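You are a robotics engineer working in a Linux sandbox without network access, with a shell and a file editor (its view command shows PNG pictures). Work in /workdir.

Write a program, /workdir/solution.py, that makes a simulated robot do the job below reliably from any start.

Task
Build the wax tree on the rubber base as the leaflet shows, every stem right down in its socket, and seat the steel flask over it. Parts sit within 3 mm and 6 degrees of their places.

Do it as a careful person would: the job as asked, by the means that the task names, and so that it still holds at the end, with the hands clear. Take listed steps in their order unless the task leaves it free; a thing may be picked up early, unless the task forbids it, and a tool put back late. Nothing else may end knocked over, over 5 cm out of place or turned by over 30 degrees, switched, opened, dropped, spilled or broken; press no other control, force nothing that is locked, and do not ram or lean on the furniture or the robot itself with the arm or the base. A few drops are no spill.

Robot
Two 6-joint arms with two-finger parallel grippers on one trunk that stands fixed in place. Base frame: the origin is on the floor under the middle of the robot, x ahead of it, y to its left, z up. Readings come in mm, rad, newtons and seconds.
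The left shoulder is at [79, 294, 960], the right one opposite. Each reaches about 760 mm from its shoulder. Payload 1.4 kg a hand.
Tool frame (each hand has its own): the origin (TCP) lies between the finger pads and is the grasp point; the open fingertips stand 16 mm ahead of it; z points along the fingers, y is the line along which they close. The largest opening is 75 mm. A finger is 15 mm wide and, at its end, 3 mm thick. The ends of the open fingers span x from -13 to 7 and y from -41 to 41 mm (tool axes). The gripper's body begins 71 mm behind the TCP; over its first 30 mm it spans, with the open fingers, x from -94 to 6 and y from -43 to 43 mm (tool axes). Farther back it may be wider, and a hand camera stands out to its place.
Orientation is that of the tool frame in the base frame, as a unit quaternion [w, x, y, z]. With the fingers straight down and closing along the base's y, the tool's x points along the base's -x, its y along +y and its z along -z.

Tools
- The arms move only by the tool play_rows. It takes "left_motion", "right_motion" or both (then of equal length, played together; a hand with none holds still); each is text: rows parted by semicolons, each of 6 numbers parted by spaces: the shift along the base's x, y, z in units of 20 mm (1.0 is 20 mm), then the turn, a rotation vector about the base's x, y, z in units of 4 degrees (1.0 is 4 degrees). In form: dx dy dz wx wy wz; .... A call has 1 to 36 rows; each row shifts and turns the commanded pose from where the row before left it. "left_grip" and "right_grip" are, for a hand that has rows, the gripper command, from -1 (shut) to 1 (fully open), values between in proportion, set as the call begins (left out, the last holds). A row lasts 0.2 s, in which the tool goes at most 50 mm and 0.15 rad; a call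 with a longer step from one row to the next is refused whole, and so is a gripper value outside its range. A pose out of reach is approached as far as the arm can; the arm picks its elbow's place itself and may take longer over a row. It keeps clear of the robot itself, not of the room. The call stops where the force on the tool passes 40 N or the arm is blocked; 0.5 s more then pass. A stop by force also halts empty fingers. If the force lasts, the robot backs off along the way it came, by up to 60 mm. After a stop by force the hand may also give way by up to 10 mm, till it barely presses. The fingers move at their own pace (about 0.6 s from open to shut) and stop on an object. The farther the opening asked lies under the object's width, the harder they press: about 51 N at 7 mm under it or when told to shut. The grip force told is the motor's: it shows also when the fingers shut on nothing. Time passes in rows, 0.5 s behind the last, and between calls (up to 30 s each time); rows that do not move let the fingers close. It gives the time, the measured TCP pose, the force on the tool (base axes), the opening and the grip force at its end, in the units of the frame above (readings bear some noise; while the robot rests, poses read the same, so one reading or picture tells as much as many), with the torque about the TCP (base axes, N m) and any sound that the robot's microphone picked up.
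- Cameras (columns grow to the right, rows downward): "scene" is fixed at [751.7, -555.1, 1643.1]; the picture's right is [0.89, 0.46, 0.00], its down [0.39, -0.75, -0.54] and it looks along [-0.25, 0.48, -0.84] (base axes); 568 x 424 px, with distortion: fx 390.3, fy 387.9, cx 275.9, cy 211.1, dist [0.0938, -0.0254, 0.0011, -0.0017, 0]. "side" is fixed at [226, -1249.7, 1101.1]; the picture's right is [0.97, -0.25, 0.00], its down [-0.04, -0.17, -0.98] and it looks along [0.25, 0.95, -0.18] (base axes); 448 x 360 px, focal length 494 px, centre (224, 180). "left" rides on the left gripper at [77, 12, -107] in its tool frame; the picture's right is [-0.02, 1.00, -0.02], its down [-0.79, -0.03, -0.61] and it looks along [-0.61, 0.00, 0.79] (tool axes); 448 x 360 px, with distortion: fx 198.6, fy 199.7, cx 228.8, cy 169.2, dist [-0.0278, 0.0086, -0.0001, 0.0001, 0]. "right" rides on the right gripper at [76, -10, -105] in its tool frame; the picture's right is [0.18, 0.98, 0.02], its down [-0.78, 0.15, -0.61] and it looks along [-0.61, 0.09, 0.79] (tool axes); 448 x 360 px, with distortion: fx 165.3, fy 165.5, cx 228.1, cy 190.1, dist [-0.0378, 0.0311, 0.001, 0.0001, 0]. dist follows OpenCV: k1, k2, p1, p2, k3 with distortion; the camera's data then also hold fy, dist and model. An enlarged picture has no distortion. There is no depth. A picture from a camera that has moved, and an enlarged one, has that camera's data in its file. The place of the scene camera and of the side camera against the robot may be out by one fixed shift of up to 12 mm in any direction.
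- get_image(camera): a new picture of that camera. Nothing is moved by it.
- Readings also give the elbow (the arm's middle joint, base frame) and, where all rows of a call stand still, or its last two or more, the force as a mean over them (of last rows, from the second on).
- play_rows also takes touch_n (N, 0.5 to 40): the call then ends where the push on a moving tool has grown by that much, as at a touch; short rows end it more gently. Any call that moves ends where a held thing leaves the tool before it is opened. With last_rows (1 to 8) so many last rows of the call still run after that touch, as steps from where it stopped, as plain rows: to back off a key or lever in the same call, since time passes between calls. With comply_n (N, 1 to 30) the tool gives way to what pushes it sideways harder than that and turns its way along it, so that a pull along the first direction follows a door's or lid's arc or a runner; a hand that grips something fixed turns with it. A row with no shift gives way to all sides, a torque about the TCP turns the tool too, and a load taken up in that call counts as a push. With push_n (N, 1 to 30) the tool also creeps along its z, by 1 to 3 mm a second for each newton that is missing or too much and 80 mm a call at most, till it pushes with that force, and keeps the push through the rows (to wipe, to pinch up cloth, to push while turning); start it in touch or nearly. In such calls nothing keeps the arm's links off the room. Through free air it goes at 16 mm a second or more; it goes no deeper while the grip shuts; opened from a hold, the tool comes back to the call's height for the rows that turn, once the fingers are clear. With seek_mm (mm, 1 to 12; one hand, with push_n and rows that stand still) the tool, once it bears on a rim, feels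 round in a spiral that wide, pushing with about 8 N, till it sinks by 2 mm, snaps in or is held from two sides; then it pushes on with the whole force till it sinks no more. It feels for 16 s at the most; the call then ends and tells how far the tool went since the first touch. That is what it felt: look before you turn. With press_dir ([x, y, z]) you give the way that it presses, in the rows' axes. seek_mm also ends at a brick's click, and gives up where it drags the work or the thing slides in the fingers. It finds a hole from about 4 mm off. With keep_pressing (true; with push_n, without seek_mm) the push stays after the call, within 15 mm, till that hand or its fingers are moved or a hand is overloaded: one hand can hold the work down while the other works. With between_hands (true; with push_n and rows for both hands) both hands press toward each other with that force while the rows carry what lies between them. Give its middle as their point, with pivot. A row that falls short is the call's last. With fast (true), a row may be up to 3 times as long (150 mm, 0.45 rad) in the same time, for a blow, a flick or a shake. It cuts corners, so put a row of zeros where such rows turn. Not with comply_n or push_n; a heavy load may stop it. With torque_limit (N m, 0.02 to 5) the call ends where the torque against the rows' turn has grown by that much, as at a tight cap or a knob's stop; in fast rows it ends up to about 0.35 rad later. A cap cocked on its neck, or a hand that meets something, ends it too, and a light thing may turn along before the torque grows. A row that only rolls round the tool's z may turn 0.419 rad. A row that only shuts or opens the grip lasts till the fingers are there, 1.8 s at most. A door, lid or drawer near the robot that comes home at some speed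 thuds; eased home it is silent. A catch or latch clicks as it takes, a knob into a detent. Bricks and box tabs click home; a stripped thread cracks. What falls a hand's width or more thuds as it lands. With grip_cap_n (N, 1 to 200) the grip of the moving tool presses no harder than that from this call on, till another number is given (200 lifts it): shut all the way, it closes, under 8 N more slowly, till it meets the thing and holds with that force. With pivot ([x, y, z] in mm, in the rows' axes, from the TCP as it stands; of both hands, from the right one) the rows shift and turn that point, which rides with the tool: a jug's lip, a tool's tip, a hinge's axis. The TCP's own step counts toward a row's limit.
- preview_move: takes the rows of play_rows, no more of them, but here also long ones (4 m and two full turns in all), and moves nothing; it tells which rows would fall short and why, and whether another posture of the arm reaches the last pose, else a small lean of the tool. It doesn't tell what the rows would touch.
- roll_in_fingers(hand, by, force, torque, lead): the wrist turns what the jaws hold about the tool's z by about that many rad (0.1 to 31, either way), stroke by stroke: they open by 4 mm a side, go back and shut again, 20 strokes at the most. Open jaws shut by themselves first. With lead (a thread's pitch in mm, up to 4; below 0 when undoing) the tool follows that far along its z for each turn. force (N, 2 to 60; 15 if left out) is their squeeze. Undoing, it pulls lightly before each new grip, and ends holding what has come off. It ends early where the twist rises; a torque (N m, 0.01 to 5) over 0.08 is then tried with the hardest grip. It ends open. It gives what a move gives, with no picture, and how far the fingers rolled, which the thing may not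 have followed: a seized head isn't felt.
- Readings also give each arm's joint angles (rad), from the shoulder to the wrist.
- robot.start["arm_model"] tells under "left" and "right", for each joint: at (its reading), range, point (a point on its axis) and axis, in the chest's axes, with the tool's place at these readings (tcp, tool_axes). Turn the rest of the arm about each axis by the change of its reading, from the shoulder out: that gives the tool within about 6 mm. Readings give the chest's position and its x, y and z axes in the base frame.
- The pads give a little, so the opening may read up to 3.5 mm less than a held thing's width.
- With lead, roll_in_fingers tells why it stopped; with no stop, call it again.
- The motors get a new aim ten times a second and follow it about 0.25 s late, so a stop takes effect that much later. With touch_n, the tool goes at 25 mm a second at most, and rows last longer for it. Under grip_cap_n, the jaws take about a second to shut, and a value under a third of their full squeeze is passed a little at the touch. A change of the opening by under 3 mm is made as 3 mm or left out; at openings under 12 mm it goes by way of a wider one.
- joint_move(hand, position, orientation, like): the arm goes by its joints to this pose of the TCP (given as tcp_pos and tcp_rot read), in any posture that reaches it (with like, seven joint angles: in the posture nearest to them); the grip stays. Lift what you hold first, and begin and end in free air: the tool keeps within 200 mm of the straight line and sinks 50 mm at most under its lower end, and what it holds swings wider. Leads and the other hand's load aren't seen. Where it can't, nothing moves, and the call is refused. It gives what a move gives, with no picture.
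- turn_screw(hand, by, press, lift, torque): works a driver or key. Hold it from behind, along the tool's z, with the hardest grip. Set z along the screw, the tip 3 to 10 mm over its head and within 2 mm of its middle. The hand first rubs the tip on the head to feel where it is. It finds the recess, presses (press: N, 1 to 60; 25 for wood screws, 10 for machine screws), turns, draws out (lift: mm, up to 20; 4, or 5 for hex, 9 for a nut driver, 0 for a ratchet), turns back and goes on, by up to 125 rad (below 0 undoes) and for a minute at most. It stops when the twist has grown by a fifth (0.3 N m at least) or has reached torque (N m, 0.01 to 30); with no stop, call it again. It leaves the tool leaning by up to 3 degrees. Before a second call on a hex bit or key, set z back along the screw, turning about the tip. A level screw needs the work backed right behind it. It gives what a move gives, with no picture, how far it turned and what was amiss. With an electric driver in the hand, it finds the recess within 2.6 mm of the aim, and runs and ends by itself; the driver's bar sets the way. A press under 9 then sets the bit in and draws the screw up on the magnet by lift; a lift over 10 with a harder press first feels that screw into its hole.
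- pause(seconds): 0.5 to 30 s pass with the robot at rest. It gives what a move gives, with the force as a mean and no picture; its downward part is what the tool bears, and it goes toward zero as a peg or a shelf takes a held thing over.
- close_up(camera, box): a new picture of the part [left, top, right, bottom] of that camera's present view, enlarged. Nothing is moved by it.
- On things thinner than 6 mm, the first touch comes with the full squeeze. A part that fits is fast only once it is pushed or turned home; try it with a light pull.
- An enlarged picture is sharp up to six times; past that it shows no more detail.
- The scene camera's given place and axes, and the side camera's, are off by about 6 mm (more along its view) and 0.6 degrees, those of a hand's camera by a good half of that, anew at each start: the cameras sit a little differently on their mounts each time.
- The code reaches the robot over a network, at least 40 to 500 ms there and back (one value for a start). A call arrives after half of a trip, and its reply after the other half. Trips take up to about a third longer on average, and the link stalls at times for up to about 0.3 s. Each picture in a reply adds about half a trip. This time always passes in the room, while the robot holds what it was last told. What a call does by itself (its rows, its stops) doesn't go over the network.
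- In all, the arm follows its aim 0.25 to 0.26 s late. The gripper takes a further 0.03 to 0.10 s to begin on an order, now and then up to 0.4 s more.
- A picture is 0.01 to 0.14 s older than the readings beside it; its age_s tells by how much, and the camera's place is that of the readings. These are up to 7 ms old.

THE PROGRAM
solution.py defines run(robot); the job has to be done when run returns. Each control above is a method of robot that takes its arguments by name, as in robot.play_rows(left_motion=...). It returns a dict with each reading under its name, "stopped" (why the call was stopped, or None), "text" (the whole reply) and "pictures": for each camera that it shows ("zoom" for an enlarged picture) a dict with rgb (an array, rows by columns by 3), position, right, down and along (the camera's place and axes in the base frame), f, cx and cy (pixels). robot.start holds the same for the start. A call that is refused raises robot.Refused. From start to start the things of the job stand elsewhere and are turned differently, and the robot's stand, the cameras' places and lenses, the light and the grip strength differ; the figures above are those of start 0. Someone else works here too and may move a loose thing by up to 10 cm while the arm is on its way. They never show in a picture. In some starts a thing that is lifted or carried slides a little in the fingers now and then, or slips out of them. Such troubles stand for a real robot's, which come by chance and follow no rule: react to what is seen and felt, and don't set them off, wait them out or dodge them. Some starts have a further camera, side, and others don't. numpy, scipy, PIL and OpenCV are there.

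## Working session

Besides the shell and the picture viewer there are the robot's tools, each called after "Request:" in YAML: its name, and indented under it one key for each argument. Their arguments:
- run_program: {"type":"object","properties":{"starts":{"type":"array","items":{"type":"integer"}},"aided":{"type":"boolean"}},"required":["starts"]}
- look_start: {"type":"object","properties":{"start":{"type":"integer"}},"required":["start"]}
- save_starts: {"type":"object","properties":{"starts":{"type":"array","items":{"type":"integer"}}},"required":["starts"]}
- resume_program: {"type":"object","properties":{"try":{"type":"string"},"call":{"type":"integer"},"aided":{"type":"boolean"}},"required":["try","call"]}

Start 0 reads:
clock: 0.0
left_tcp_pos: [340.0, 199.9, 959.4]
left_tcp_rot: [0.004, 0.0, 1.0, -0.004]
left_ft_force: [-0.2, 0.6, 0.6]
left_wrist_torque: [-0.01, -0.02, -0.02]
left_gripper_width: 75.0
left_gripper_force: 0.1
left_joint angles: [0.297, 0.251, 0.0, 1.621, 1.26, 1.564, 0.295]
left_elbow: [142.1, 274.9, 1216.0]
right_tcp_pos: [305.0, -131.9, 958.9]
right_tcp_rot: [-0.001, -0.002, 1.0, 0.005]
right_ft_force: [-0.9, 0.3, 0.3]
right_wrist_torque: [-0.02, -0.01, -0.03]
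right_gripper_width: 75.0
right_gripper_force: 0.1
right_joint angles: [0.524, 0.237, 0.0, 1.642, 1.258, 1.562, 0.517]
right_elbow: [131.1, -259.0, 1216.9]
chest position: [0.0, -0.1, 960.0]
chest axes: [[1.0, 0.0, 0.0], [0.0, 1.0, 0.0], [0.0, 0.0, 1.0]]
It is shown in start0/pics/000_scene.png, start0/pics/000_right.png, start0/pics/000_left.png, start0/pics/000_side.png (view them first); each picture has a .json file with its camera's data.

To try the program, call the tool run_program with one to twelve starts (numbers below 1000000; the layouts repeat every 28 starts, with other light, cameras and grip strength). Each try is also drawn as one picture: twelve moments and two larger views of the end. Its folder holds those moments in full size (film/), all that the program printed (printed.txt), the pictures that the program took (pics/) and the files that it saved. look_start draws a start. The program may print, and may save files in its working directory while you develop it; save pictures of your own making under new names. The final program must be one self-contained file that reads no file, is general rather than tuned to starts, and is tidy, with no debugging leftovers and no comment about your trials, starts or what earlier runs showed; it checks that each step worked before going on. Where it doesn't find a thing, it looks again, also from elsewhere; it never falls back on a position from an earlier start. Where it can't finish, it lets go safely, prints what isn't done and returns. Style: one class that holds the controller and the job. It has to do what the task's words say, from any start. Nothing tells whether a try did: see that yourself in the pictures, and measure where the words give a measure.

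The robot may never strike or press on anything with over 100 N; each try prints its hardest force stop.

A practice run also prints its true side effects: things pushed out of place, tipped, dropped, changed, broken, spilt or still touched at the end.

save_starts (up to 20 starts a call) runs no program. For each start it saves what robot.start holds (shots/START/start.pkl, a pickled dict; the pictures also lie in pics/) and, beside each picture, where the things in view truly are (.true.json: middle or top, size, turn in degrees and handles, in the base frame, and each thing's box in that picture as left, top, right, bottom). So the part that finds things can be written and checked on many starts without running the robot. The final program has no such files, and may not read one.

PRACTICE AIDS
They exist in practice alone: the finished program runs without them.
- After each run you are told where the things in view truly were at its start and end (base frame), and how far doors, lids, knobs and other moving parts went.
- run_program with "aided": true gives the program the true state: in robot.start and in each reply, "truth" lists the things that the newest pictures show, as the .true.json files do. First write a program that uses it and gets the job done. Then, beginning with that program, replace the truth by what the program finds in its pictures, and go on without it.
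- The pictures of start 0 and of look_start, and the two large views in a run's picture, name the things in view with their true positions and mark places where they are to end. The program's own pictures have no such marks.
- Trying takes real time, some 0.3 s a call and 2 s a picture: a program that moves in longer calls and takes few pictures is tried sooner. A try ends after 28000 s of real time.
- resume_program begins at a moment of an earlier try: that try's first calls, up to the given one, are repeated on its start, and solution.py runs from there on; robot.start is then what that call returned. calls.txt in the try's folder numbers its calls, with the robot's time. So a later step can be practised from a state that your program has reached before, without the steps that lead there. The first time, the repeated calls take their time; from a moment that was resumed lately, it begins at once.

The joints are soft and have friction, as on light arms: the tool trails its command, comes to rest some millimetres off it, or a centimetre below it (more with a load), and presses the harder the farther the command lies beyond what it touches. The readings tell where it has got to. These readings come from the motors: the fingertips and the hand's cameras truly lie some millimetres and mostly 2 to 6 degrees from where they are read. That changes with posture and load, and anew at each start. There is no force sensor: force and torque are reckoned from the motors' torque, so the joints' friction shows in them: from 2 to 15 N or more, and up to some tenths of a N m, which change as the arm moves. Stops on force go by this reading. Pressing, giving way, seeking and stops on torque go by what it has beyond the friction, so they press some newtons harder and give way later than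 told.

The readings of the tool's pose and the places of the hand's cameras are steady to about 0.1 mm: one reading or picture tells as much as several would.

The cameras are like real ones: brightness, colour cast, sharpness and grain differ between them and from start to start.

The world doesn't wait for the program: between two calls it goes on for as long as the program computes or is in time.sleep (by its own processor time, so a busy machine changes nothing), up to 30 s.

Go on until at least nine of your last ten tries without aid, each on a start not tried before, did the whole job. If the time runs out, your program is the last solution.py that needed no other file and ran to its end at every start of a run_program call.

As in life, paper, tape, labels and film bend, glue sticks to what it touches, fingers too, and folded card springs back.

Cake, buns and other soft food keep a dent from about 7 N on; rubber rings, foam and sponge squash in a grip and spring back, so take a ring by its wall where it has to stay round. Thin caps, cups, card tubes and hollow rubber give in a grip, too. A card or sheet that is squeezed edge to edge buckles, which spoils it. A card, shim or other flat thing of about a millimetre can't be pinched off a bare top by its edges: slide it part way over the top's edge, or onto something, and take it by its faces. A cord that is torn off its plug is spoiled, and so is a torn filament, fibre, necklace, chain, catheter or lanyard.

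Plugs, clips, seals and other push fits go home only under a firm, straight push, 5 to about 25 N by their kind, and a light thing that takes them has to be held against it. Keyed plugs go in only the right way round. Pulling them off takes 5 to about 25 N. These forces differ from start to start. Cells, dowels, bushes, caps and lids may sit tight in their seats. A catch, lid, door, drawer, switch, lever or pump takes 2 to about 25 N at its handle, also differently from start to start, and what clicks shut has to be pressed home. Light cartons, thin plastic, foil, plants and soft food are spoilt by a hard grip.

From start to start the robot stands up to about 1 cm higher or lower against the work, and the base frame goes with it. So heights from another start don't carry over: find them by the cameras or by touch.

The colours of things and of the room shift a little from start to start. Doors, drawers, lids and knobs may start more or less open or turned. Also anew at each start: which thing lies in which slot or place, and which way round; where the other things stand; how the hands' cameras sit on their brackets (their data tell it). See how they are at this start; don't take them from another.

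```bash
cd /workdir; ls -laR . | head -50; cat start0/pics/*.json; nproc; free -g
```

```text
.:
total 16
drwxr-xr-x  4 agent agent 4096 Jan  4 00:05 .
drwxr-xr-x 22 root  root  4096 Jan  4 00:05 ..
drwxr-xr-x  2 agent agent 4096 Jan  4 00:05 pics
drwxr-xr-x  3 agent agent 4096 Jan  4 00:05 start0

./pics:
total 8
drwxr-xr-x 2 agent agent 4096 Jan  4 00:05 .
drwxr-xr-x 4 agent agent 4096 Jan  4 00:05 ..

./start0:
total 12
drwxr-xr-x 3 agent agent 4096 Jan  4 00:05 .
drwxr-xr-x 4 agent agent 4096 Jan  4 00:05 ..
drwxr-xr-x 2 agent agent 4096 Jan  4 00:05 pics

./start0/pics:
total 1132
drwxr-xr-x 2 agent agent   4096 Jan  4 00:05 .
drwxr-xr-x 3 agent agent   4096 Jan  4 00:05 ..
-rw-r--r-- 1 agent agent    275 Jan  1  1970 000_left.json
-rw-r--r-- 1 agent agent 251333 Jan  1  1970 000_left.png
-rw-r--r-- 1 agent agent    274 Jan  1  1970 000_right.json
-rw-r--r-- 1 agent agent 211704 Jan  1  1970 000_right.png
-rw-r--r-- 1 agent agent    273 Jan  1  1970 000_scene.json
-rw-r--r-- 1 agent agent 390567 Jan  1  1970 000_scene.png
-rw-r--r-- 1 agent agent    197 Jan  1  1970 000_side.json
-rw-r--r-- 1 agent agent 271653 Jan  1  1970 000_side.png
{"position": [261.8, 212.6, 1068.1], "right": [0.0231, 0.9997, 0.0144], "down": [0.7854, -0.027, 0.6184], "along": [0.6186, -0.0029, -0.7857], "f": 198.6, "cx": 228.8, "cy": 169.2, "fy": 199.7, "dist": [-0.0278, 0.0086, -0.0001, 0.0001, 0], "model": "radial", "age_s": 0.042}{"position": [229.1, -141.9, 1065.2], "right": [-0.1799, 0.9836, -0.011], "down": [0.7768, 0.1489, 0.6118], "along": [0.6035, 0.1015, -0.7909], "f": 165.3, "cx": 228.1, "cy": 190.1, "fy": 165.5, "dist": [-0.0378, 0.0311, 0.001, 0.0001, 0], "model": "radial", "age_s": 0.035}{"position": [751.7, -555.1, 1643.1], "right": [0.8871, 0.4616, 0.0], "down": [0.3877, -0.7451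, -0.5427], "along": [-0.2505, 0.4814, -0.84], "f": 390.3, "cx": 275.9, "cy": 211.1, "fy": 387.9, "dist": [0.0938, -0.0254, 0.0011, -0.0017, 0], "model": "radial", "age_s": 0.104}{"position": [226.0, -1249.7, 1101.1], "right": [0.9683, -0.2498, 0.0], "down": [-0.045, -0.1744, -0.9837], "along": [0.2457, 0.9525, -0.1801], "f": 494.5, "cx": 224.0, "cy": 180.0, "age_s": 0.117}2
               total        used        free      shared  buff/cache   available
Mem:               3           0           3           0           0           3
Swap:              0           0           0
```

View /workdir/start0/pics/000_scene.png

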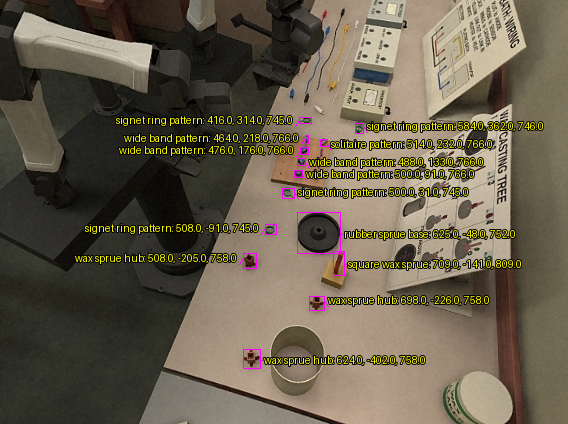

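View /workdir/start0/pics/000_right.png

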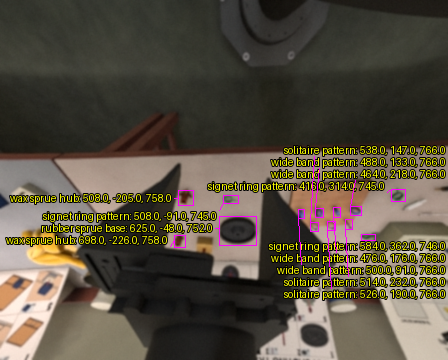

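View /workdir/start0/pics/000_left.png

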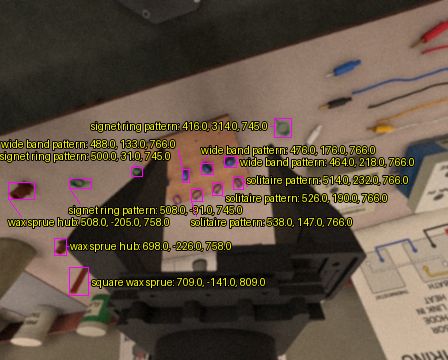

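View /workdir/start0/pics/000_side.png

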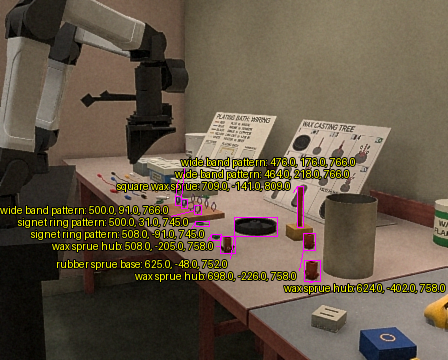

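Request:
save_starts:
  starts: [0,1,2,3,4,5,6,7,8,9,10,11,12,13,14,15,16,17,18,19]

```text
shots/0: start.pkl, pics/000_scene.true.json, pics/000_right.true.json, pics/000_left.true.json, pics/000_side.true.json
shots/1: start.pkl, pics/000_scene.true.json, pics/000_right.true.json, pics/000_left.true.json, pics/000_side.true.json
shots/2: start.pkl, pics/000_scene.true.json, pics/000_right.true.json, pics/000_left.true.json, pics/000_side.true.json
shots/3: start.pkl, pics/000_scene.true.json, pics/000_right.true.json, pics/000_left.true.json, pics/000_side.true.json
shots/4: start.pkl, pics/000_scene.true.json, pics/000_right.true.json, pics/000_left.true.json, pics/000_side.true.json
shots/5: start.pkl, pics/000_scene.true.json, pics/000_right.true.json, pics/000_left.true.json, pics/000_side.true.json
shots/6: start.pkl, pics/000_scene.true.json, pics/000_right.true.json, pics/000_left.true.json, pics/000_side.true.json
shots/7: start.pkl, pics/000_scene.true.json, pics/000_right.true.json, pics/000_left.true.json, pics/000_side.true.json
shots/8: start.pkl, pics/000_scene.true.json, pics/000_right.true.json, pics/000_left.true.json, pics/000_side.true.json
shots/9: start.pkl, pics/000_scene.true.json, pics/000_right.true.json, pics/000_left.true.json, pics/000_side.true.json
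shots/10: start.pkl, pics/000_scene.true.json, pics/000_right.true.json, pics/000_left.true.json, pics/000_side.true.json
shots/11: start.pkl, pics/000_scene.true.json, pics/000_right.true.json, pics/000_left.true.json, pics/000_side.true.json
shots/12: start.pkl, pics/000_scene.true.json, pics/000_right.true.json, pics/000_left.true.json, pics/000_side.true.json
shots/13: start.pkl, pics/000_scene.true.json, pics/000_right.true.json, pics/000_left.true.json, pics/000_side.true.json
shots/14: start.pkl, pics/000_scene.true.json, pics/000_right.true.json, pics/000_left.true.json, pics/000_side.true.json
shots/15: start.pkl, pics/000_scene.true.json, pics/000_right.true.json, pics/000_left.true.json, pics/000_side.true.json
shots/16: start.pkl, pics/000_scene.true.json, pics/000_right.true.json, pics/000_left.true.json, pics/000_side.true.json
shots/17: start.pkl, pics/000_scene.true.json, pics/000_right.true.json, pics/000_left.true.json, pics/000_side.true.json
shots/18: start.pkl, pics/000_scene.true.json, pics/000_right.true.json, pics/000_left.true.json, pics/000_side.true.json
shots/19: start.pkl, pics/000_scene.true.json, pics/000_right.true.json, pics/000_left.true.json, pics/000_side.true.json
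```

Request:
look_start:
  start: 0

```text
clock: 0.0
left_tcp_pos: [340.0, 199.9, 959.4]
left_tcp_rot: [0.004, 0.0, 1.0, -0.004]
left_ft_force: [-0.2, 0.6, 0.6]
left_wrist_torque: [-0.01, -0.02, -0.02]
left_gripper_width: 75.0
left_gripper_force: 0.1
left_joint angles: [0.297, 0.251, 0.0, 1.621, 1.26, 1.564, 0.295]
left_elbow: [142.1, 274.9, 1216.0]
right_tcp_pos: [305.0, -131.9, 958.9]
right_tcp_rot: [-0.001, -0.002, 1.0, 0.005]
right_ft_force: [-0.9, 0.3, 0.3]
right_wrist_torque: [-0.02, -0.01, -0.03]
right_gripper_width: 75.0
right_gripper_force: 0.1
right_joint angles: [0.524, 0.237, 0.0, 1.642, 1.258, 1.562, 0.517]
right_elbow: [131.1, -259.0, 1216.9]
chest position: [0.0, -0.1, 960.0]
chest axes: [[1.0, 0.0, 0.0], [0.0, 1.0, 0.0], [0.0, 0.0, 1.0]]
pictures: runs/002_start0/pics/000_scene.png, runs/002_start0/pics/000_right.png, runs/002_start0/pics/000_left.png, runs/002_start0/pics/000_side.png
```

```bash
cd /workdir; ls shots/0 shots/0/pics; cat shots/0/pics/000_scene.true.json; python3 -c "
import pickle
d=pickle.load(open('shots/0/start.pkl','rb'))
for k,v in d.items():
    if k=='pictures':
        for c,p in v.items(): print(c,{a:(b if a!='rgb' else b.shape) for a,b in p.items()})
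    else: print(k,v)
"; python3 -c "import cv2,scipy,numpy,sys;print(cv2.__version__,scipy.__version__,numpy.__version__,sys.version)"; pip list 2>/dev/null
```

```text
shots/0:
pics
start.pkl

shots/0/pics:
000_left.json
000_left.png
000_left.true.json
000_right.json
000_right.png
000_right.true.json
000_scene.json
000_scene.png
000_scene.true.json
000_side.json
000_side.png
000_side.true.json
{"time_s": 0.0, "things": [{"name": "rubber sprue base", "centre": [625.0, -48.0, 752.0], "size": [112.0, 112.0, 22.0], "yaw": -106.0, "tilt": 0, "foot_top_z": [741.0, 763.0], "box": [297, 212, 340, 253]}, {"name": "square wax sprue", "centre": [709.0, -141.0, 809.0], "size": [10.0, 10.0, 121.0], "yaw": 93.0, "tilt": 0, "foot_top_z": [749.0, 870.0], "box": [333, 251, 344, 275]}, {"name": "wax sprue hub", "centre": [698.0, -226.0, 758.0], "size": [36.0, 36.0, 34.0], "yaw": 113.0, "tilt": 0, "foot_top_z": [741.0, 775.0], "box": [309, 296, 324, 310]}, {"name": "signet ring pattern", "centre": [416.0, 314.0, 745.0], "size": [23.0, 11.0, 38.0], "yaw": 129.0, "tilt": 84, "foot_top_z": [737.0, 752.0], "box": [299, 117, 311, 123]}, {"name": "signet ring pattern", "centre": [584.0, 362.0, 746.0], "size": [23.0, 11.0, 38.0], "yaw": 3.0, "tilt": 90, "foot_top_z": [741.0, 752.0], "box": [355, 123, 363, 133]}, {"name": "signet ring pattern", "centre": [500.0, 31.0, 745.0], "size": [23.0, 11.0, 38.0], "yaw": 76.0, "tilt": 84, "foot_top_z": [737.0, 752.0], "box": [282, 188, 294, 198]}, {"name": "signet ring pattern", "centre": [508.0, -91.0, 745.0], "size": [23.0, 11.0, 38.0], "yaw": -8.0, "tilt": 84, "foot_top_z": [737.0, 752.0], "box": [265, 224, 276, 234]}, {"name": "wax sprue hub", "centre": [508.0, -205.0, 758.0], "size": [36.0, 36.0, 34.0], "yaw": -5.0, "tilt": 0, "foot_top_z": [741.0, 775.0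], "box": [243, 253, 256, 268]}, {"name": "wide band pattern", "centre": [464.0, 218.0, 766.0], "size": [22.0, 8.0, 35.0], "yaw": -68.0, "tilt": 0, "foot_top_z": [748.0, 783.0], "box": [305, 135, 308, 143]}, {"name": "wide band pattern", "centre": [476.0, 176.0, 766.0], "size": [22.0, 8.0, 35.0], "yaw": 44.0, "tilt": 0, "foot_top_z": [748.0, 783.0], "box": [300, 147, 308, 154]}, {"name": "wide band pattern", "centre": [488.0, 133.0, 766.0], "size": [22.0, 8.0, 35.0], "yaw": 176.0, "tilt": 0, "foot_top_z": [748.0, 783.0], "box": [297, 158, 305, 165]}, {"name": "wide band pattern", "centre": [500.0, 91.0, 766.0], "size": [22.0, 8.0, 35.0], "yaw": -156.0, "tilt": 0, "foot_top_z": [748.0, 783.0], "box": [294, 170, 302, 177]}, {"name": "wax sprue hub", "centre": [624.0, -402.0, 758.0], "size": [36.0, 36.0, 34.0], "yaw": 121.0, "tilt": 0, "foot_top_z": [741.0, 775.0], "box": [243, 349, 260, 368]}, {"name": "solitaire pattern", "centre": [514.0, 232.0, 766.0], "size": [21.0, 6.0, 36.0], "yaw": 48.0, "tilt": 0, "foot_top_z": [748.0, 785.0], "box": [320, 139, 327, 146]}, {"name": "solitaire pattern", "centre": [526.0, 190.0, 766.0], "size": [21.0, 6.0, 36.0], "yaw": 117.0, "tilt": 0, "foot_top_z": [748.0, 785.0]}, {"name": "solitaire pattern", "centre": [538.0, 147.0, 766.0], "size": [21.0, 6.0, 36.0], "yaw": -77.0, "tilt": 0, "foot_top_z": [748.0, 785.0]}]}stopped None
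text clock: 0.0
left_tcp_pos: [340.0, 199.9, 959.4]
left_tcp_rot: [0.004, 0.0, 1.0, -0.004]
left_ft_force: [-0.2, 0.6, 0.6]
left_wrist_torque: [-0.01, -0.02, -0.02]
left_gripper_width: 75.0
left_gripper_force: 0.1
left_joint angles: [0.297, 0.251, 0.0, 1.621, 1.26, 1.564, 0.295]
left_elbow: [142.1, 274.9, 1216.0]
right_tcp_pos: [305.0, -131.9, 958.9]
right_tcp_rot: [-0.001, -0.002, 1.0, 0.005]
right_ft_force: [-0.9, 0.3, 0.3]
right_wrist_torque: [-0.02, -0.01, -0.03]
right_gripper_width: 75.0
right_gripper_force: 0.1
right_joint angles: [0.524, 0.237, 0.0, 1.642, 1.258, 1.562, 0.517]
right_elbow: [131.1, -259.0, 1216.9]
chest position: [0.0, -0.1, 960.0]
chest axes: [[1.0, 0.0, 0.0], [0.0, 1.0, 0.0], [0.0, 0.0, 1.0]]
clock 0.0
left_tcp_pos [340.0, 199.9, 959.4]
left_tcp_rot [0.004, 0.0, 1.0, -0.004]
left_ft_force [-0.2, 0.6, 0.6]
left_wrist_torque [-0.01, -0.02, -0.02]
left_gripper_width 75.0
left_gripper_force 0.1
left_joint angles [0.297, 0.251, 0.0, 1.621, 1.26, 1.564, 0.295]
left_elbow [142.1, 274.9, 1216.0]
right_tcp_pos [305.0, -131.9, 958.9]
right_tcp_rot [-0.001, -0.002, 1.0, 0.005]
right_ft_force [-0.9, 0.3, 0.3]
right_wrist_torque [-0.02, -0.01, -0.03]
right_gripper_width 75.0
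right_gripper_force 0.1
right_joint angles [0.524, 0.237, 0.0, 1.642, 1.258, 1.562, 0.517]
right_elbow [131.1, -259.0, 1216.9]
chest position [0.0, -0.1, 960.0]
chest axes [[1.0, 0.0, 0.0], [0.0, 1.0, 0.0], [0.0, 0.0, 1.0]]
scene {'position': array([ 751.7, -555.1, 1643.1]), 'right': array([0.8871, 0.4616, 0.    ]), 'down': array([ 0.3877, -0.7451, -0.5427]), 'along': array([-0.2505,  0.4814, -0.84  ]), 'f': 390.3, 'cx': 275.9, 'cy': 211.1, 'fy': 387.9, 'dist': array([ 0.0938, -0.0254,  0.0011, -0.0017,  0.    ]), 'model': 'radial', 'age_s': 0.104, 'rgb': (424, 568, 3)}
right {'position': array([ 229.1, -141.9, 1065.2]), 'right': array([-0.1799,  0.9836, -0.011 ]), 'down': array([0.7768, 0.1489, 0.6118]), 'along': array([ 0.6035,  0.1015, -0.7909]), 'f': 165.3, 'cx': 228.1, 'cy': 190.1, 'fy': 165.5, 'dist': array([-0.0378,  0.0311,  0.001 ,  0.0001,  0.    ]), 'model': 'radial', 'age_s': 0.035, 'rgb': (360, 448, 3)}
left {'position': array([ 261.8,  212.6, 1068.1]), 'right': array([0.0231, 0.9997, 0.0144]), 'down': array([ 0.7854, -0.027 ,  0.6184]), 'along': array([ 0.6186, -0.0029, -0.7857]), 'f': 198.6, 'cx': 228.8, 'cy': 169.2, 'fy': 199.7, 'dist': array([-0.0278,  0.0086, -0.0001,  0.0001,  0.    ]), 'model': 'radial', 'age_s': 0.042, 'rgb': (360, 448, 3)}
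side {'position': array([  226. , -1249.7,  1101.1]), 'right': array([ 0.9683, -0.2498,  0.    ]), 'down': array([-0.045 , -0.1744, -0.9837]), 'along': array([ 0.2457,  0.9525, -0.1801]), 'f': 494.5, 'cx': 224.0, 'cy': 180.0, 'age_s': 0.117, 'rgb': (360, 448, 3)}
arm_model {'left': {'at': [0.29583, 0.2508, 0.0, 1.62193, 1.26048, 1.56451, 0.29531], 'range': [[-2.58309, 3.01942], [-1.53589, 2.05949], [0.0, 0.0], [0.03491, 3.05433], [-1.53589, 1.53589], [0.03491, 3.10669], [-2.05949, 2.05949]], 'point': [[60.0, 300.0, -40.9], [79.1, 294.1, 0.0], [79.1, 294.1, 0.0], [141.8, 275.0, 255.7], [382.6, 201.6, 240.2], [421.0, 190.0, 166.5], [383.4, 201.2, 130.9]], 'axis': [[0.0, 0.0, -1.0], [0.2916, 0.9565, 0.0], [0.0, 0.0, 0.0], [0.2916, 0.9565, 0.0], [0.2916, 0.9565, 0.0], [0.9565, -0.2916, 0.0084], [-0.0062, 0.0084, 0.9999]], 'slides': [False, False, False, False, False, False, False], 'tcp': [340.2, 200.1, -0.4], 'tool_axes': [[-1.0, 0.0005, -0.0062], [0.0006, 1.0, -0.0084], [0.0062, -0.0084, -0.9999]]}, 'right': {'at': [0.52308, 0.23719, 0.0, 1.64288, 1.25786, 1.56224, 0.51749], 'range': [[-2.58309, 3.01942], [-1.53589, 2.05949], [0.0, 0.0], [0.03491, 3.05433], [-1.53589, 1.53589], [0.03491, 3.10669], [-2.05949, 2.05949]], 'point': [[60.0, -300.0, -40.9], [77.3, -290.0, 0.0], [77.3, -290.0, 0.0], [131.0, -259.0, 256.6], [349.0, -133.3, 239.2], [383.5, -113.4, 165.4], [349.2, -132.8, 129.9]], 'axis': [[0.0, 0.0, 1.0], [-0.4996, 0.8663, 0.0], [0.0, 0.0, 0.0], [-0.4996, 0.8663, 0.0], [-0.4996, 0.8663, 0.0], [-0.8663, -0.4996, -0.0037], [-0.001, 0.0092, -1.0]], 'slides': [False, False, False, False, False, False, False], 'tcp': [305.1, -131.9, -1.0], 'tool_axes': [[-1.0, -0.0057, 0.0009], [-0.0057, 0.9999, 0.0092], [-0.001, 0.0092, -1.0]]}}
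4.12.0 1.16.1 2.3.5 3.13.15 (main, Aug  5 2026, 12:25:43) [GCC 15.3.0]
```

Request:
save_starts:
  starts: [20,21,22,23,24,25,26,27,28,29,30,31,32,33,34,35,36,37,38,39]

```text
shots/20: start.pkl, pics/000_scene.true.json, pics/000_right.true.json, pics/000_left.true.json, pics/000_side.true.json
shots/21: start.pkl, pics/000_scene.true.json, pics/000_right.true.json, pics/000_left.true.json, pics/000_side.true.json
shots/22: start.pkl, pics/000_scene.true.json, pics/000_right.true.json, pics/000_left.true.json, pics/000_side.true.json
shots/23: start.pkl, pics/000_scene.true.json, pics/000_right.true.json, pics/000_left.true.json, pics/000_side.true.json
shots/24: start.pkl, pics/000_scene.true.json, pics/000_right.true.json, pics/000_left.true.json, pics/000_side.true.json
shots/25: start.pkl, pics/000_scene.true.json, pics/000_right.true.json, pics/000_left.true.json, pics/000_side.true.json
shots/26: start.pkl, pics/000_scene.true.json, pics/000_right.true.json, pics/000_left.true.json, pics/000_side.true.json
shots/27: start.pkl, pics/000_scene.true.json, pics/000_right.true.json, pics/000_left.true.json, pics/000_side.true.json
shots/28: start.pkl, pics/000_scene.true.json, pics/000_right.true.json, pics/000_left.true.json, pics/000_side.true.json
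shots/29: start.pkl, pics/000_scene.true.json, pics/000_right.true.json, pics/000_left.true.json, pics/000_side.true.json
shots/30: start.pkl, pics/000_scene.true.json, pics/000_right.true.json, pics/000_left.true.json, pics/000_side.true.json
shots/31: start.pkl, pics/000_scene.true.json, pics/000_right.true.json, pics/000_left.true.json, pics/000_side.true.json
shots/32: start.pkl, pics/000_scene.true.json, pics/000_right.true.json, pics/000_left.true.json, pics/000_side.true.json
shots/33: start.pkl, pics/000_scene.true.json, pics/000_right.true.json, pics/000_left.true.json, pics/000_side.true.json
shots/34: start.pkl, pics/000_scene.true.json, pics/000_right.true.json, pics/000_left.true.json, pics/000_side.true.json
shots/35: start.pkl, pics/000_scene.true.json, pics/000_right.true.json, pics/000_left.true.json, pics/000_side.true.json
shots/36: start.pkl, pics/000_scene.true.json, pics/000_right.true.json, pics/000_left.true.json, pics/000_side.true.json
shots/37: start.pkl, pics/000_scene.true.json, pics/000_right.true.json, pics/000_left.true.json, pics/000_side.true.json
shots/38: start.pkl, pics/000_scene.true.json, pics/000_right.true.json, pics/000_left.true.json, pics/000_side.true.json
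shots/39: start.pkl, pics/000_scene.true.json, pics/000_right.true.json, pics/000_left.true.json, pics/000_side.true.json
```

View /workdir/v/a.png

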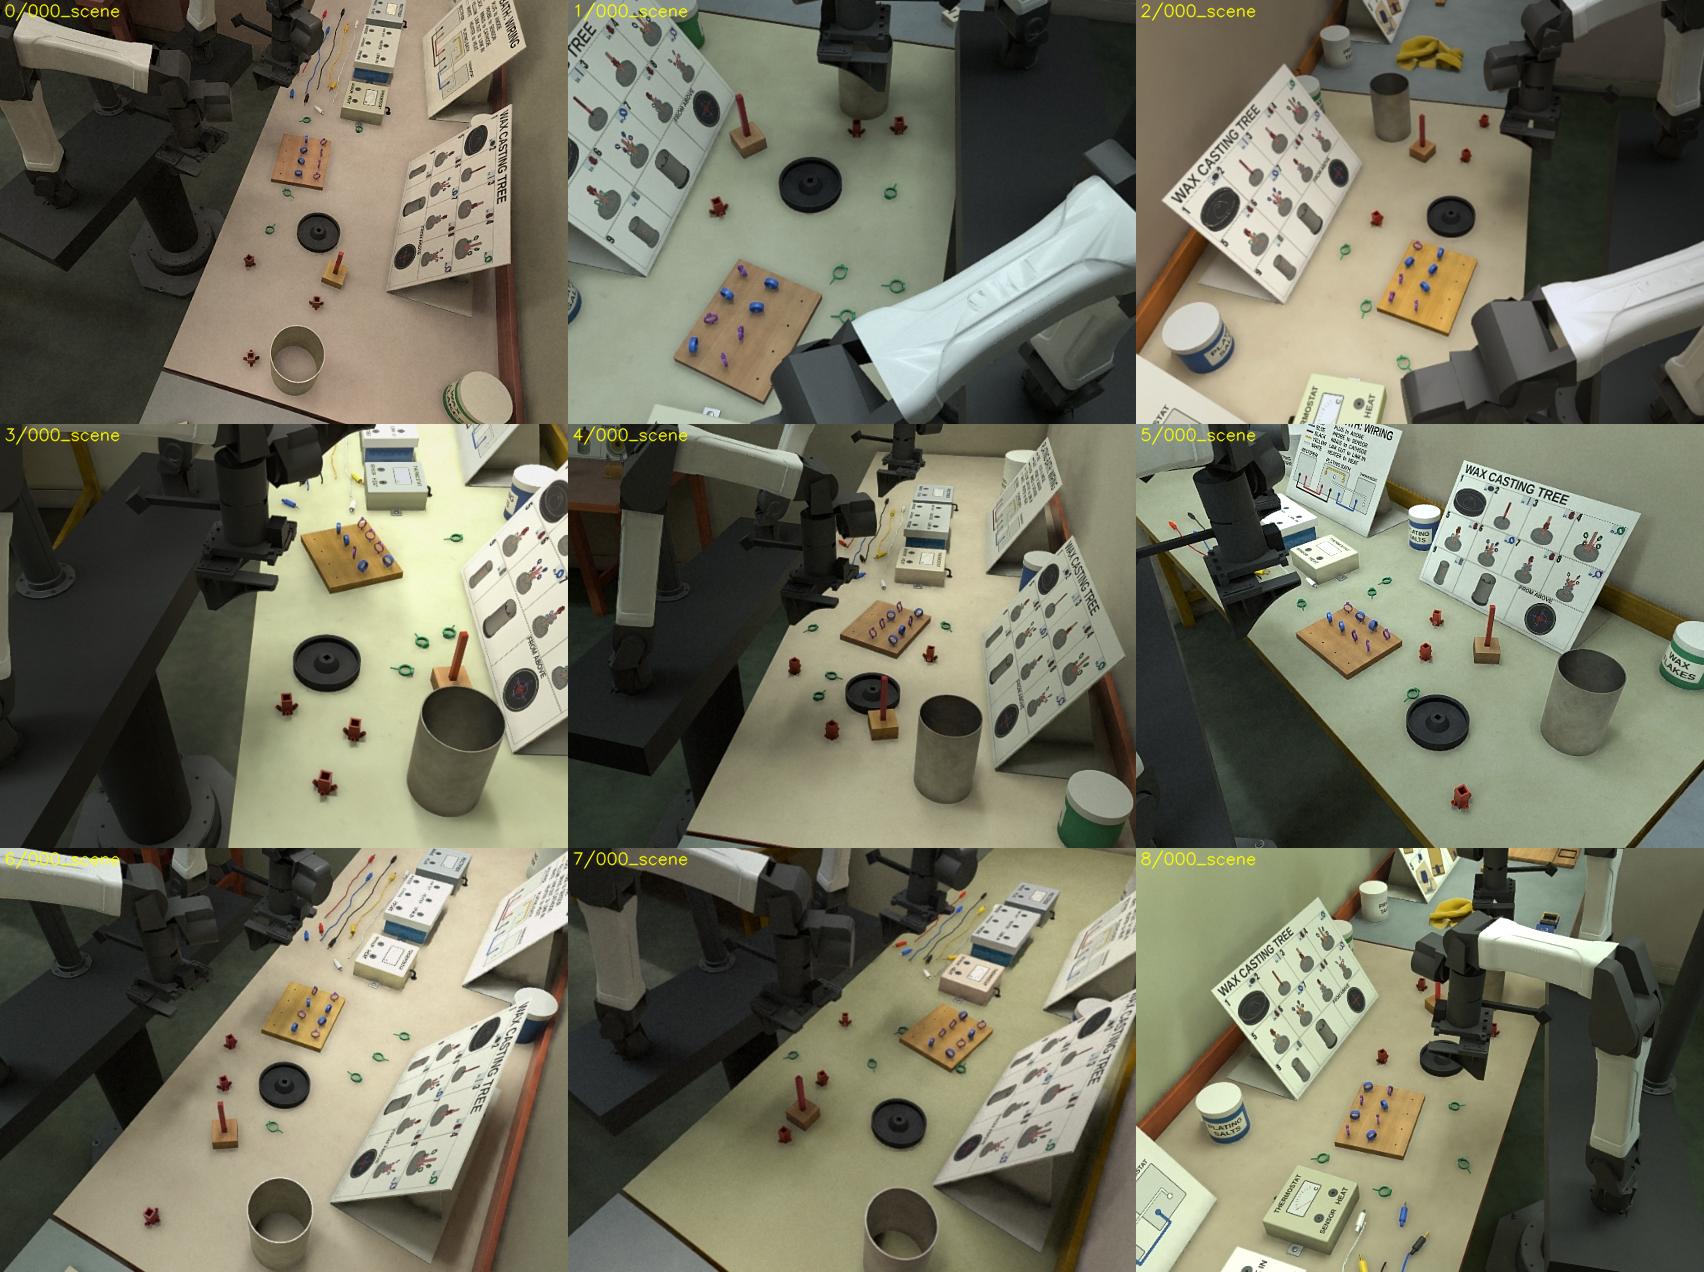

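View /workdir/v/b.png

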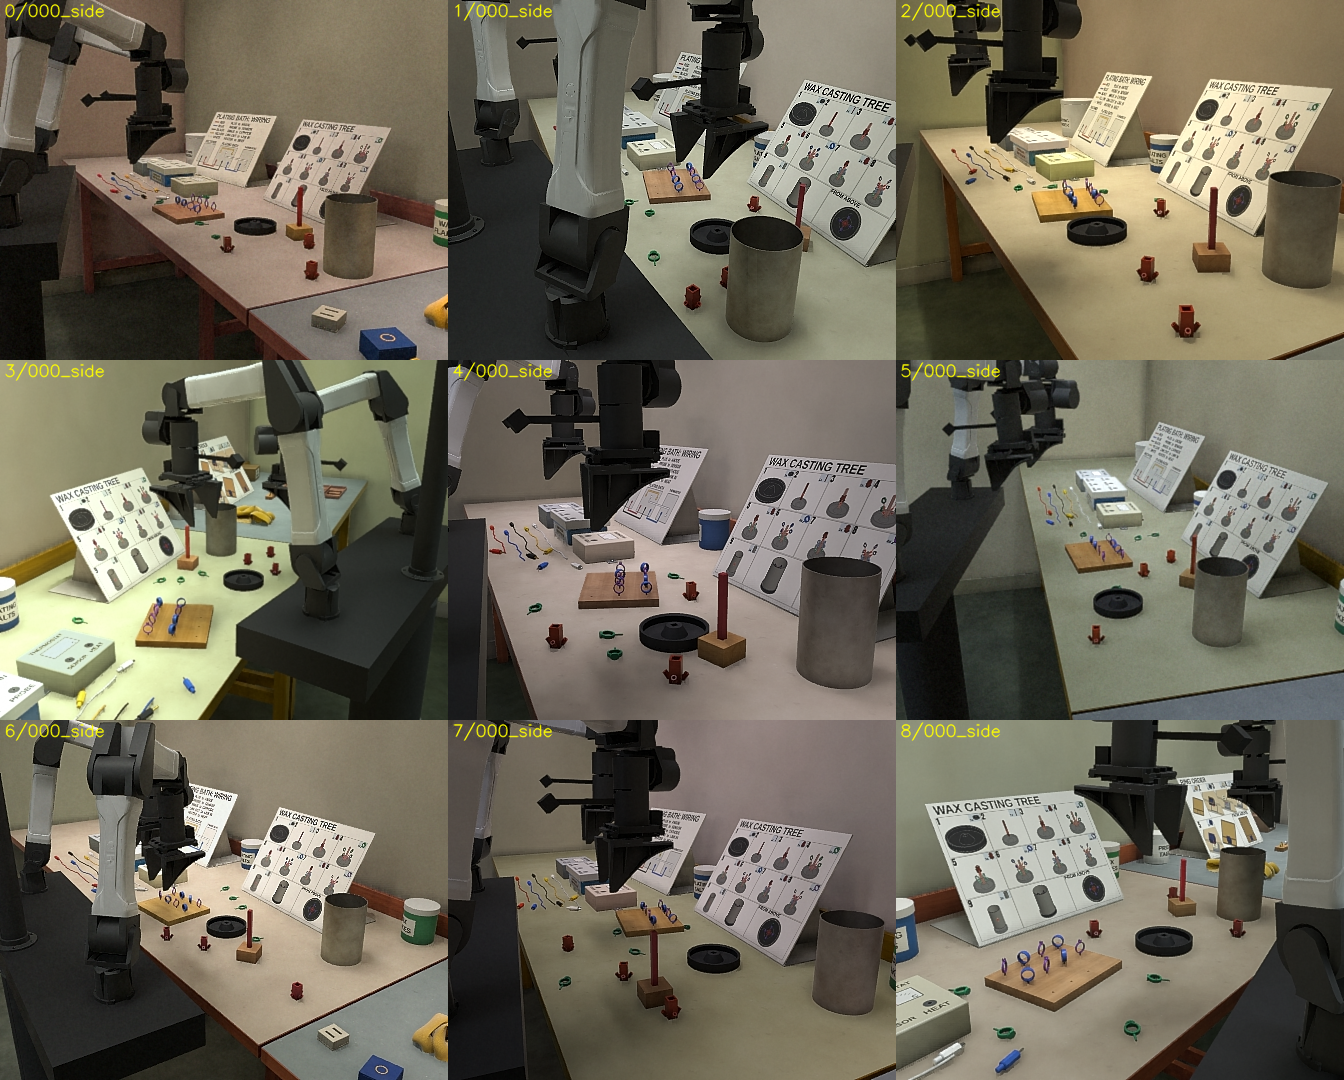

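```bash
cd /workdir; cat > solution.py <<'E'
def run(robot):
    import time
    for cam,box in [("scene",[280,30,510,230]),("scene",[310,50,390,120]),("scene",[370,60,450,130]),("scene",[420,70,500,145]),("scene",[295,85,375,155]),("scene",[360,100,460,185]),("scene",[280,130,380,200]),("scene",[370,160,440,220]),("scene",[280,175,330,240]),("scene",[310,355,345,390]),("scene",[260,255,340,330]),("scene",[160,170,270,255]),("scene",[325,175,385,245]),("scene",[390,220,500,335]),("scene",[235,145,265,170])]:
        t=time.time()
        r=robot.close_up(camera=cam,box=box)
        print(box,time.time()-t,list(r.keys()),{k:(v if k!='rgb' else v.shape) for k,v in r['pictures']['zoom'].items()})
    print(r['text'])
    print(dir(robot))
E
```

```text
(no output)
```

Request:
run_program:
  starts: [5]
  aided: true

```text
start 5: the program ran to its end; ended at 2 s after 15 calls; force stops 0; side effects: none; picture: runs/004_start5/film.png
truly, at the start (base frame, mm): rubber sprue base middle [522.0, -224.0, 755.0], turned -161.0 degrees; square wax sprue middle [709.0, -117.0, 813.0], turned 57.0 degrees; wax sprue hub middle [677.0, 25.0, 761.0], turned 132.0 degrees; signet ring pattern middle [514.0, -142.0, 748.0], turned 109.0 degrees; signet ring pattern middle [651.0, 234.0, 748.0], turned 94.0 degrees; signet ring pattern middle [599.0, 201.0, 748.0], turned 153.0 degrees; signet ring pattern middle [433.0, 240.0, 748.0], turned 169.0 degrees; wax sprue hub middle [473.0, -368.0, 761.0], turned -2.0 degrees; wide band pattern middle [461.0, 128.0, 769.0], turned -99.0 degrees; wide band pattern middle [471.0, 86.0, 769.0], turned -98.0 degrees; wide band pattern middle [522.0, 98.0, 769.0], turned 133.0 degrees; wide band pattern middle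 [533.0, 56.0, 769.0], turned 20.0 degrees; wax sprue hub middle [595.0, -62.0, 761.0], turned 105.0 degrees; solitaire pattern middle [482.0, 43.0, 770.0], turned 94.0 degrees; solitaire pattern middle [511.0, 141.0, 770.0], turned -36.0 degrees; solitaire pattern middle [493.0, 0.0, 770.0], turned -104.0 degrees
truly, at the end (base frame, mm): rubber sprue base middle [522.0, -224.0, 755.0], turned -161.0 degrees; square wax sprue middle [709.0, -117.0, 813.0], turned 57.0 degrees; wax sprue hub middle [677.0, 25.0, 761.0], turned 132.0 degrees; signet ring pattern middle [514.0, -142.0, 748.0], turned 109.0 degrees; signet ring pattern middle [651.0, 234.0, 748.0], turned 94.0 degrees; signet ring pattern middle [599.0, 201.0, 748.0], turned 153.0 degrees; signet ring pattern middle [433.0, 240.0, 748.0], turned 169.0 degrees; wax sprue hub middle [473.0, -368.0, 761.0], turned -2.0 degrees; wide band pattern middle [461.0, 128.0, 769.0], turned -99.0 degrees; wide band pattern middle [471.0, 86.0, 769.0], turned -98.0 degrees; wide band pattern middle [522.0, 98.0, 769.0], turned 133.0 degrees; wide band pattern middle [533.0, 56.0, 769.0], turned 20.0 degrees; wax sprue hub middle [595.0, -62.0, 761.0], turned 105.0 degrees; solitaire pattern middle [482.0, 43.0, 770.0], turned 94.0 degrees; solitaire pattern middle [511.0, 141.0, 770.0], turned -36.0 degrees; solitaire pattern middle [493.0, 0.0, 770.0], turned -104.0 degrees
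 0.075, 'rgb': (421, 568, 3)}
[260, 255, 340, 330] 0.4659857749938965 ['stopped', 'text', '5.69 times; it has an f, cx and cy of its own', 'truth', 'pictures'] {'position': array([ 201.2, -666.4, 1409.9]), 'right': array([ 0.8794, -0.4761,  0.    ]), 'down': array([-0.306 , -0.5652, -0.7661]), 'along': array([ 0.3647,  0.6737, -0.6427]), 'f': 2642.3, 'cx': 96.7, 'cy': -246.0, 'age_s': 0.118, 'rgb': (421, 568, 3)}
[160, 170, 270, 255] 0.4423797130584717 ['stopped', 'text', '4.98 times; it has an f, cx and cy of its own', 'truth', 'pictures'] {'position': array([ 201.2, -666.4, 1409.9]), 'right': array([ 0.8794, -0.4761,  0.    ]), 'down': array([-0.306 , -0.5652, -0.7661]), 'along': array([ 0.3647,  0.6737, -0.6427]), 'f': 2313.0, 'cx': 541.7, 'cy': 205.0, 'age_s': 0.084, 'rgb': (421, 568, 3)}
[325, 175, 385, 245] 0.4724149703979492 ['stopped', 'text', '6.06 times; it has an f, cx and cy of its own', 'truth', 'pictures'] {'position': array([ 201.2, -666.4, 1409.9]), 'right': array([ 0.8794, -0.4761,  0.    ]), 'down': array([-0.306 , -0.5652, -0.7661]), 'along': array([ 0.3647,  0.6737, -0.6427]), 'f': 2814.6, 'cx': -246.8, 'cy': 219.0, 'age_s': 0.061, 'rgb': (421, 568, 3)}
[390, 220, 500, 335] 0.4699890613555908 ['stopped', 'text', '3.72 times; it has an f, cx and cy of its own', 'truth', 'pictures'] {'position': array([ 201.2, -666.4, 1409.9]), 'right': array([ 0.8794, -0.4761,  0.    ]), 'down': array([-0.306 , -0.5652, -0.7661]), 'along': array([ 0.3647,  0.6737, -0.6427]), 'f': 1728.9, 'cx': -366.0, 'cy': -30.7, 'age_s': 0.114, 'rgb': (421, 568, 3)}
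[235, 145, 265, 170] 0.4640841484069824 ['stopped', 'text', '15.50 times; it has an f, cx and cy of its own', 'truth', 'pictures'] {'position': array([ 201.2, -666.4, 1409.9]), 'right': array([ 0.8794, -0.4761,  0.    ]), 'down': array([-0.306 , -0.5652, -0.7661]), 'along': array([ 0.3647,  0.6737, -0.6427]), 'f': 7198.4, 'cx': 546.8, 'cy': 1041.4, 'age_s': 0.08, 'rgb': (421, 568, 3)}
15.50 times; it has an f, cx and cy of its own
['Refused', '__class__', '__copy__', '__deepcopy__', '__delattr__', '__dict__', '__dir__', '__doc__', '__eq__', '__firstlineno__', '__format__', '__ge__', '__getattr__', '__getattribute__', '__getstate__', '__gt__', '__hash__', '__init__', '__init_subclass__', '__le__', '__lt__', '__module__', '__ne__', '__new__', '__reduce__', '__reduce_ex__', '__repr__', '__setattr__', '__sizeof__', '__static_attributes__', '__str__', '__subclasshook__', '__weakref__', '_answer', '_n', 'start']
```

```bash
cd /workdir; ls runs/004_start5 runs/004_start5/*/; cat runs/004_start5/calls.txt; python3 dev/mont.py v/a.png 3 1 $(ls runs/004_start5/pics/*zoom.png | head -9); python3 dev/mont.py v/b.png 3 1 $(ls runs/004_start5/pics/*zoom.png | tail -6)
```

```text
runs/004_start5:
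calls.txt
film
film.png
pics
printed.txt
solution.py

runs/004_start5/film/:
00_0s.png
01_0s.png
02_0s.png
03_0s.png
04_0s.png
05_0s.png
06_2s.png
07_2s.png
08_2s.png
09_2s.png
10_2s.png
11_2s.png

runs/004_start5/pics/:
000_left.json
000_left.png
000_right.json
000_right.png
000_scene.json
000_scene.png
000_side.json
000_side.png
001_zoom.json
001_zoom.png
002_zoom.json
002_zoom.png
003_zoom.json
003_zoom.png
004_zoom.json
004_zoom.png
005_zoom.json
005_zoom.png
006_zoom.json
006_zoom.png
007_zoom.json
007_zoom.png
008_zoom.json
008_zoom.png
009_zoom.json
009_zoom.png
010_zoom.json
010_zoom.png
011_zoom.json
011_zoom.png
012_zoom.json
012_zoom.png
013_zoom.json
013_zoom.png
014_zoom.json
014_zoom.png
015_zoom.json
015_zoom.png
1 0.1 s close_up
2 0.2 s close_up
3 0.3 s close_up
4 0.4 s close_up
5 0.5 s close_up
6 0.6 s close_up
7 0.7 s close_up
8 0.8 s close_up
9 0.9 s close_up
10 1.0 s close_up
11 1.1 s close_up
12 1.2 s close_up
13 1.4 s close_up
14 1.5 s close_up
15 1.6 s close_up
```

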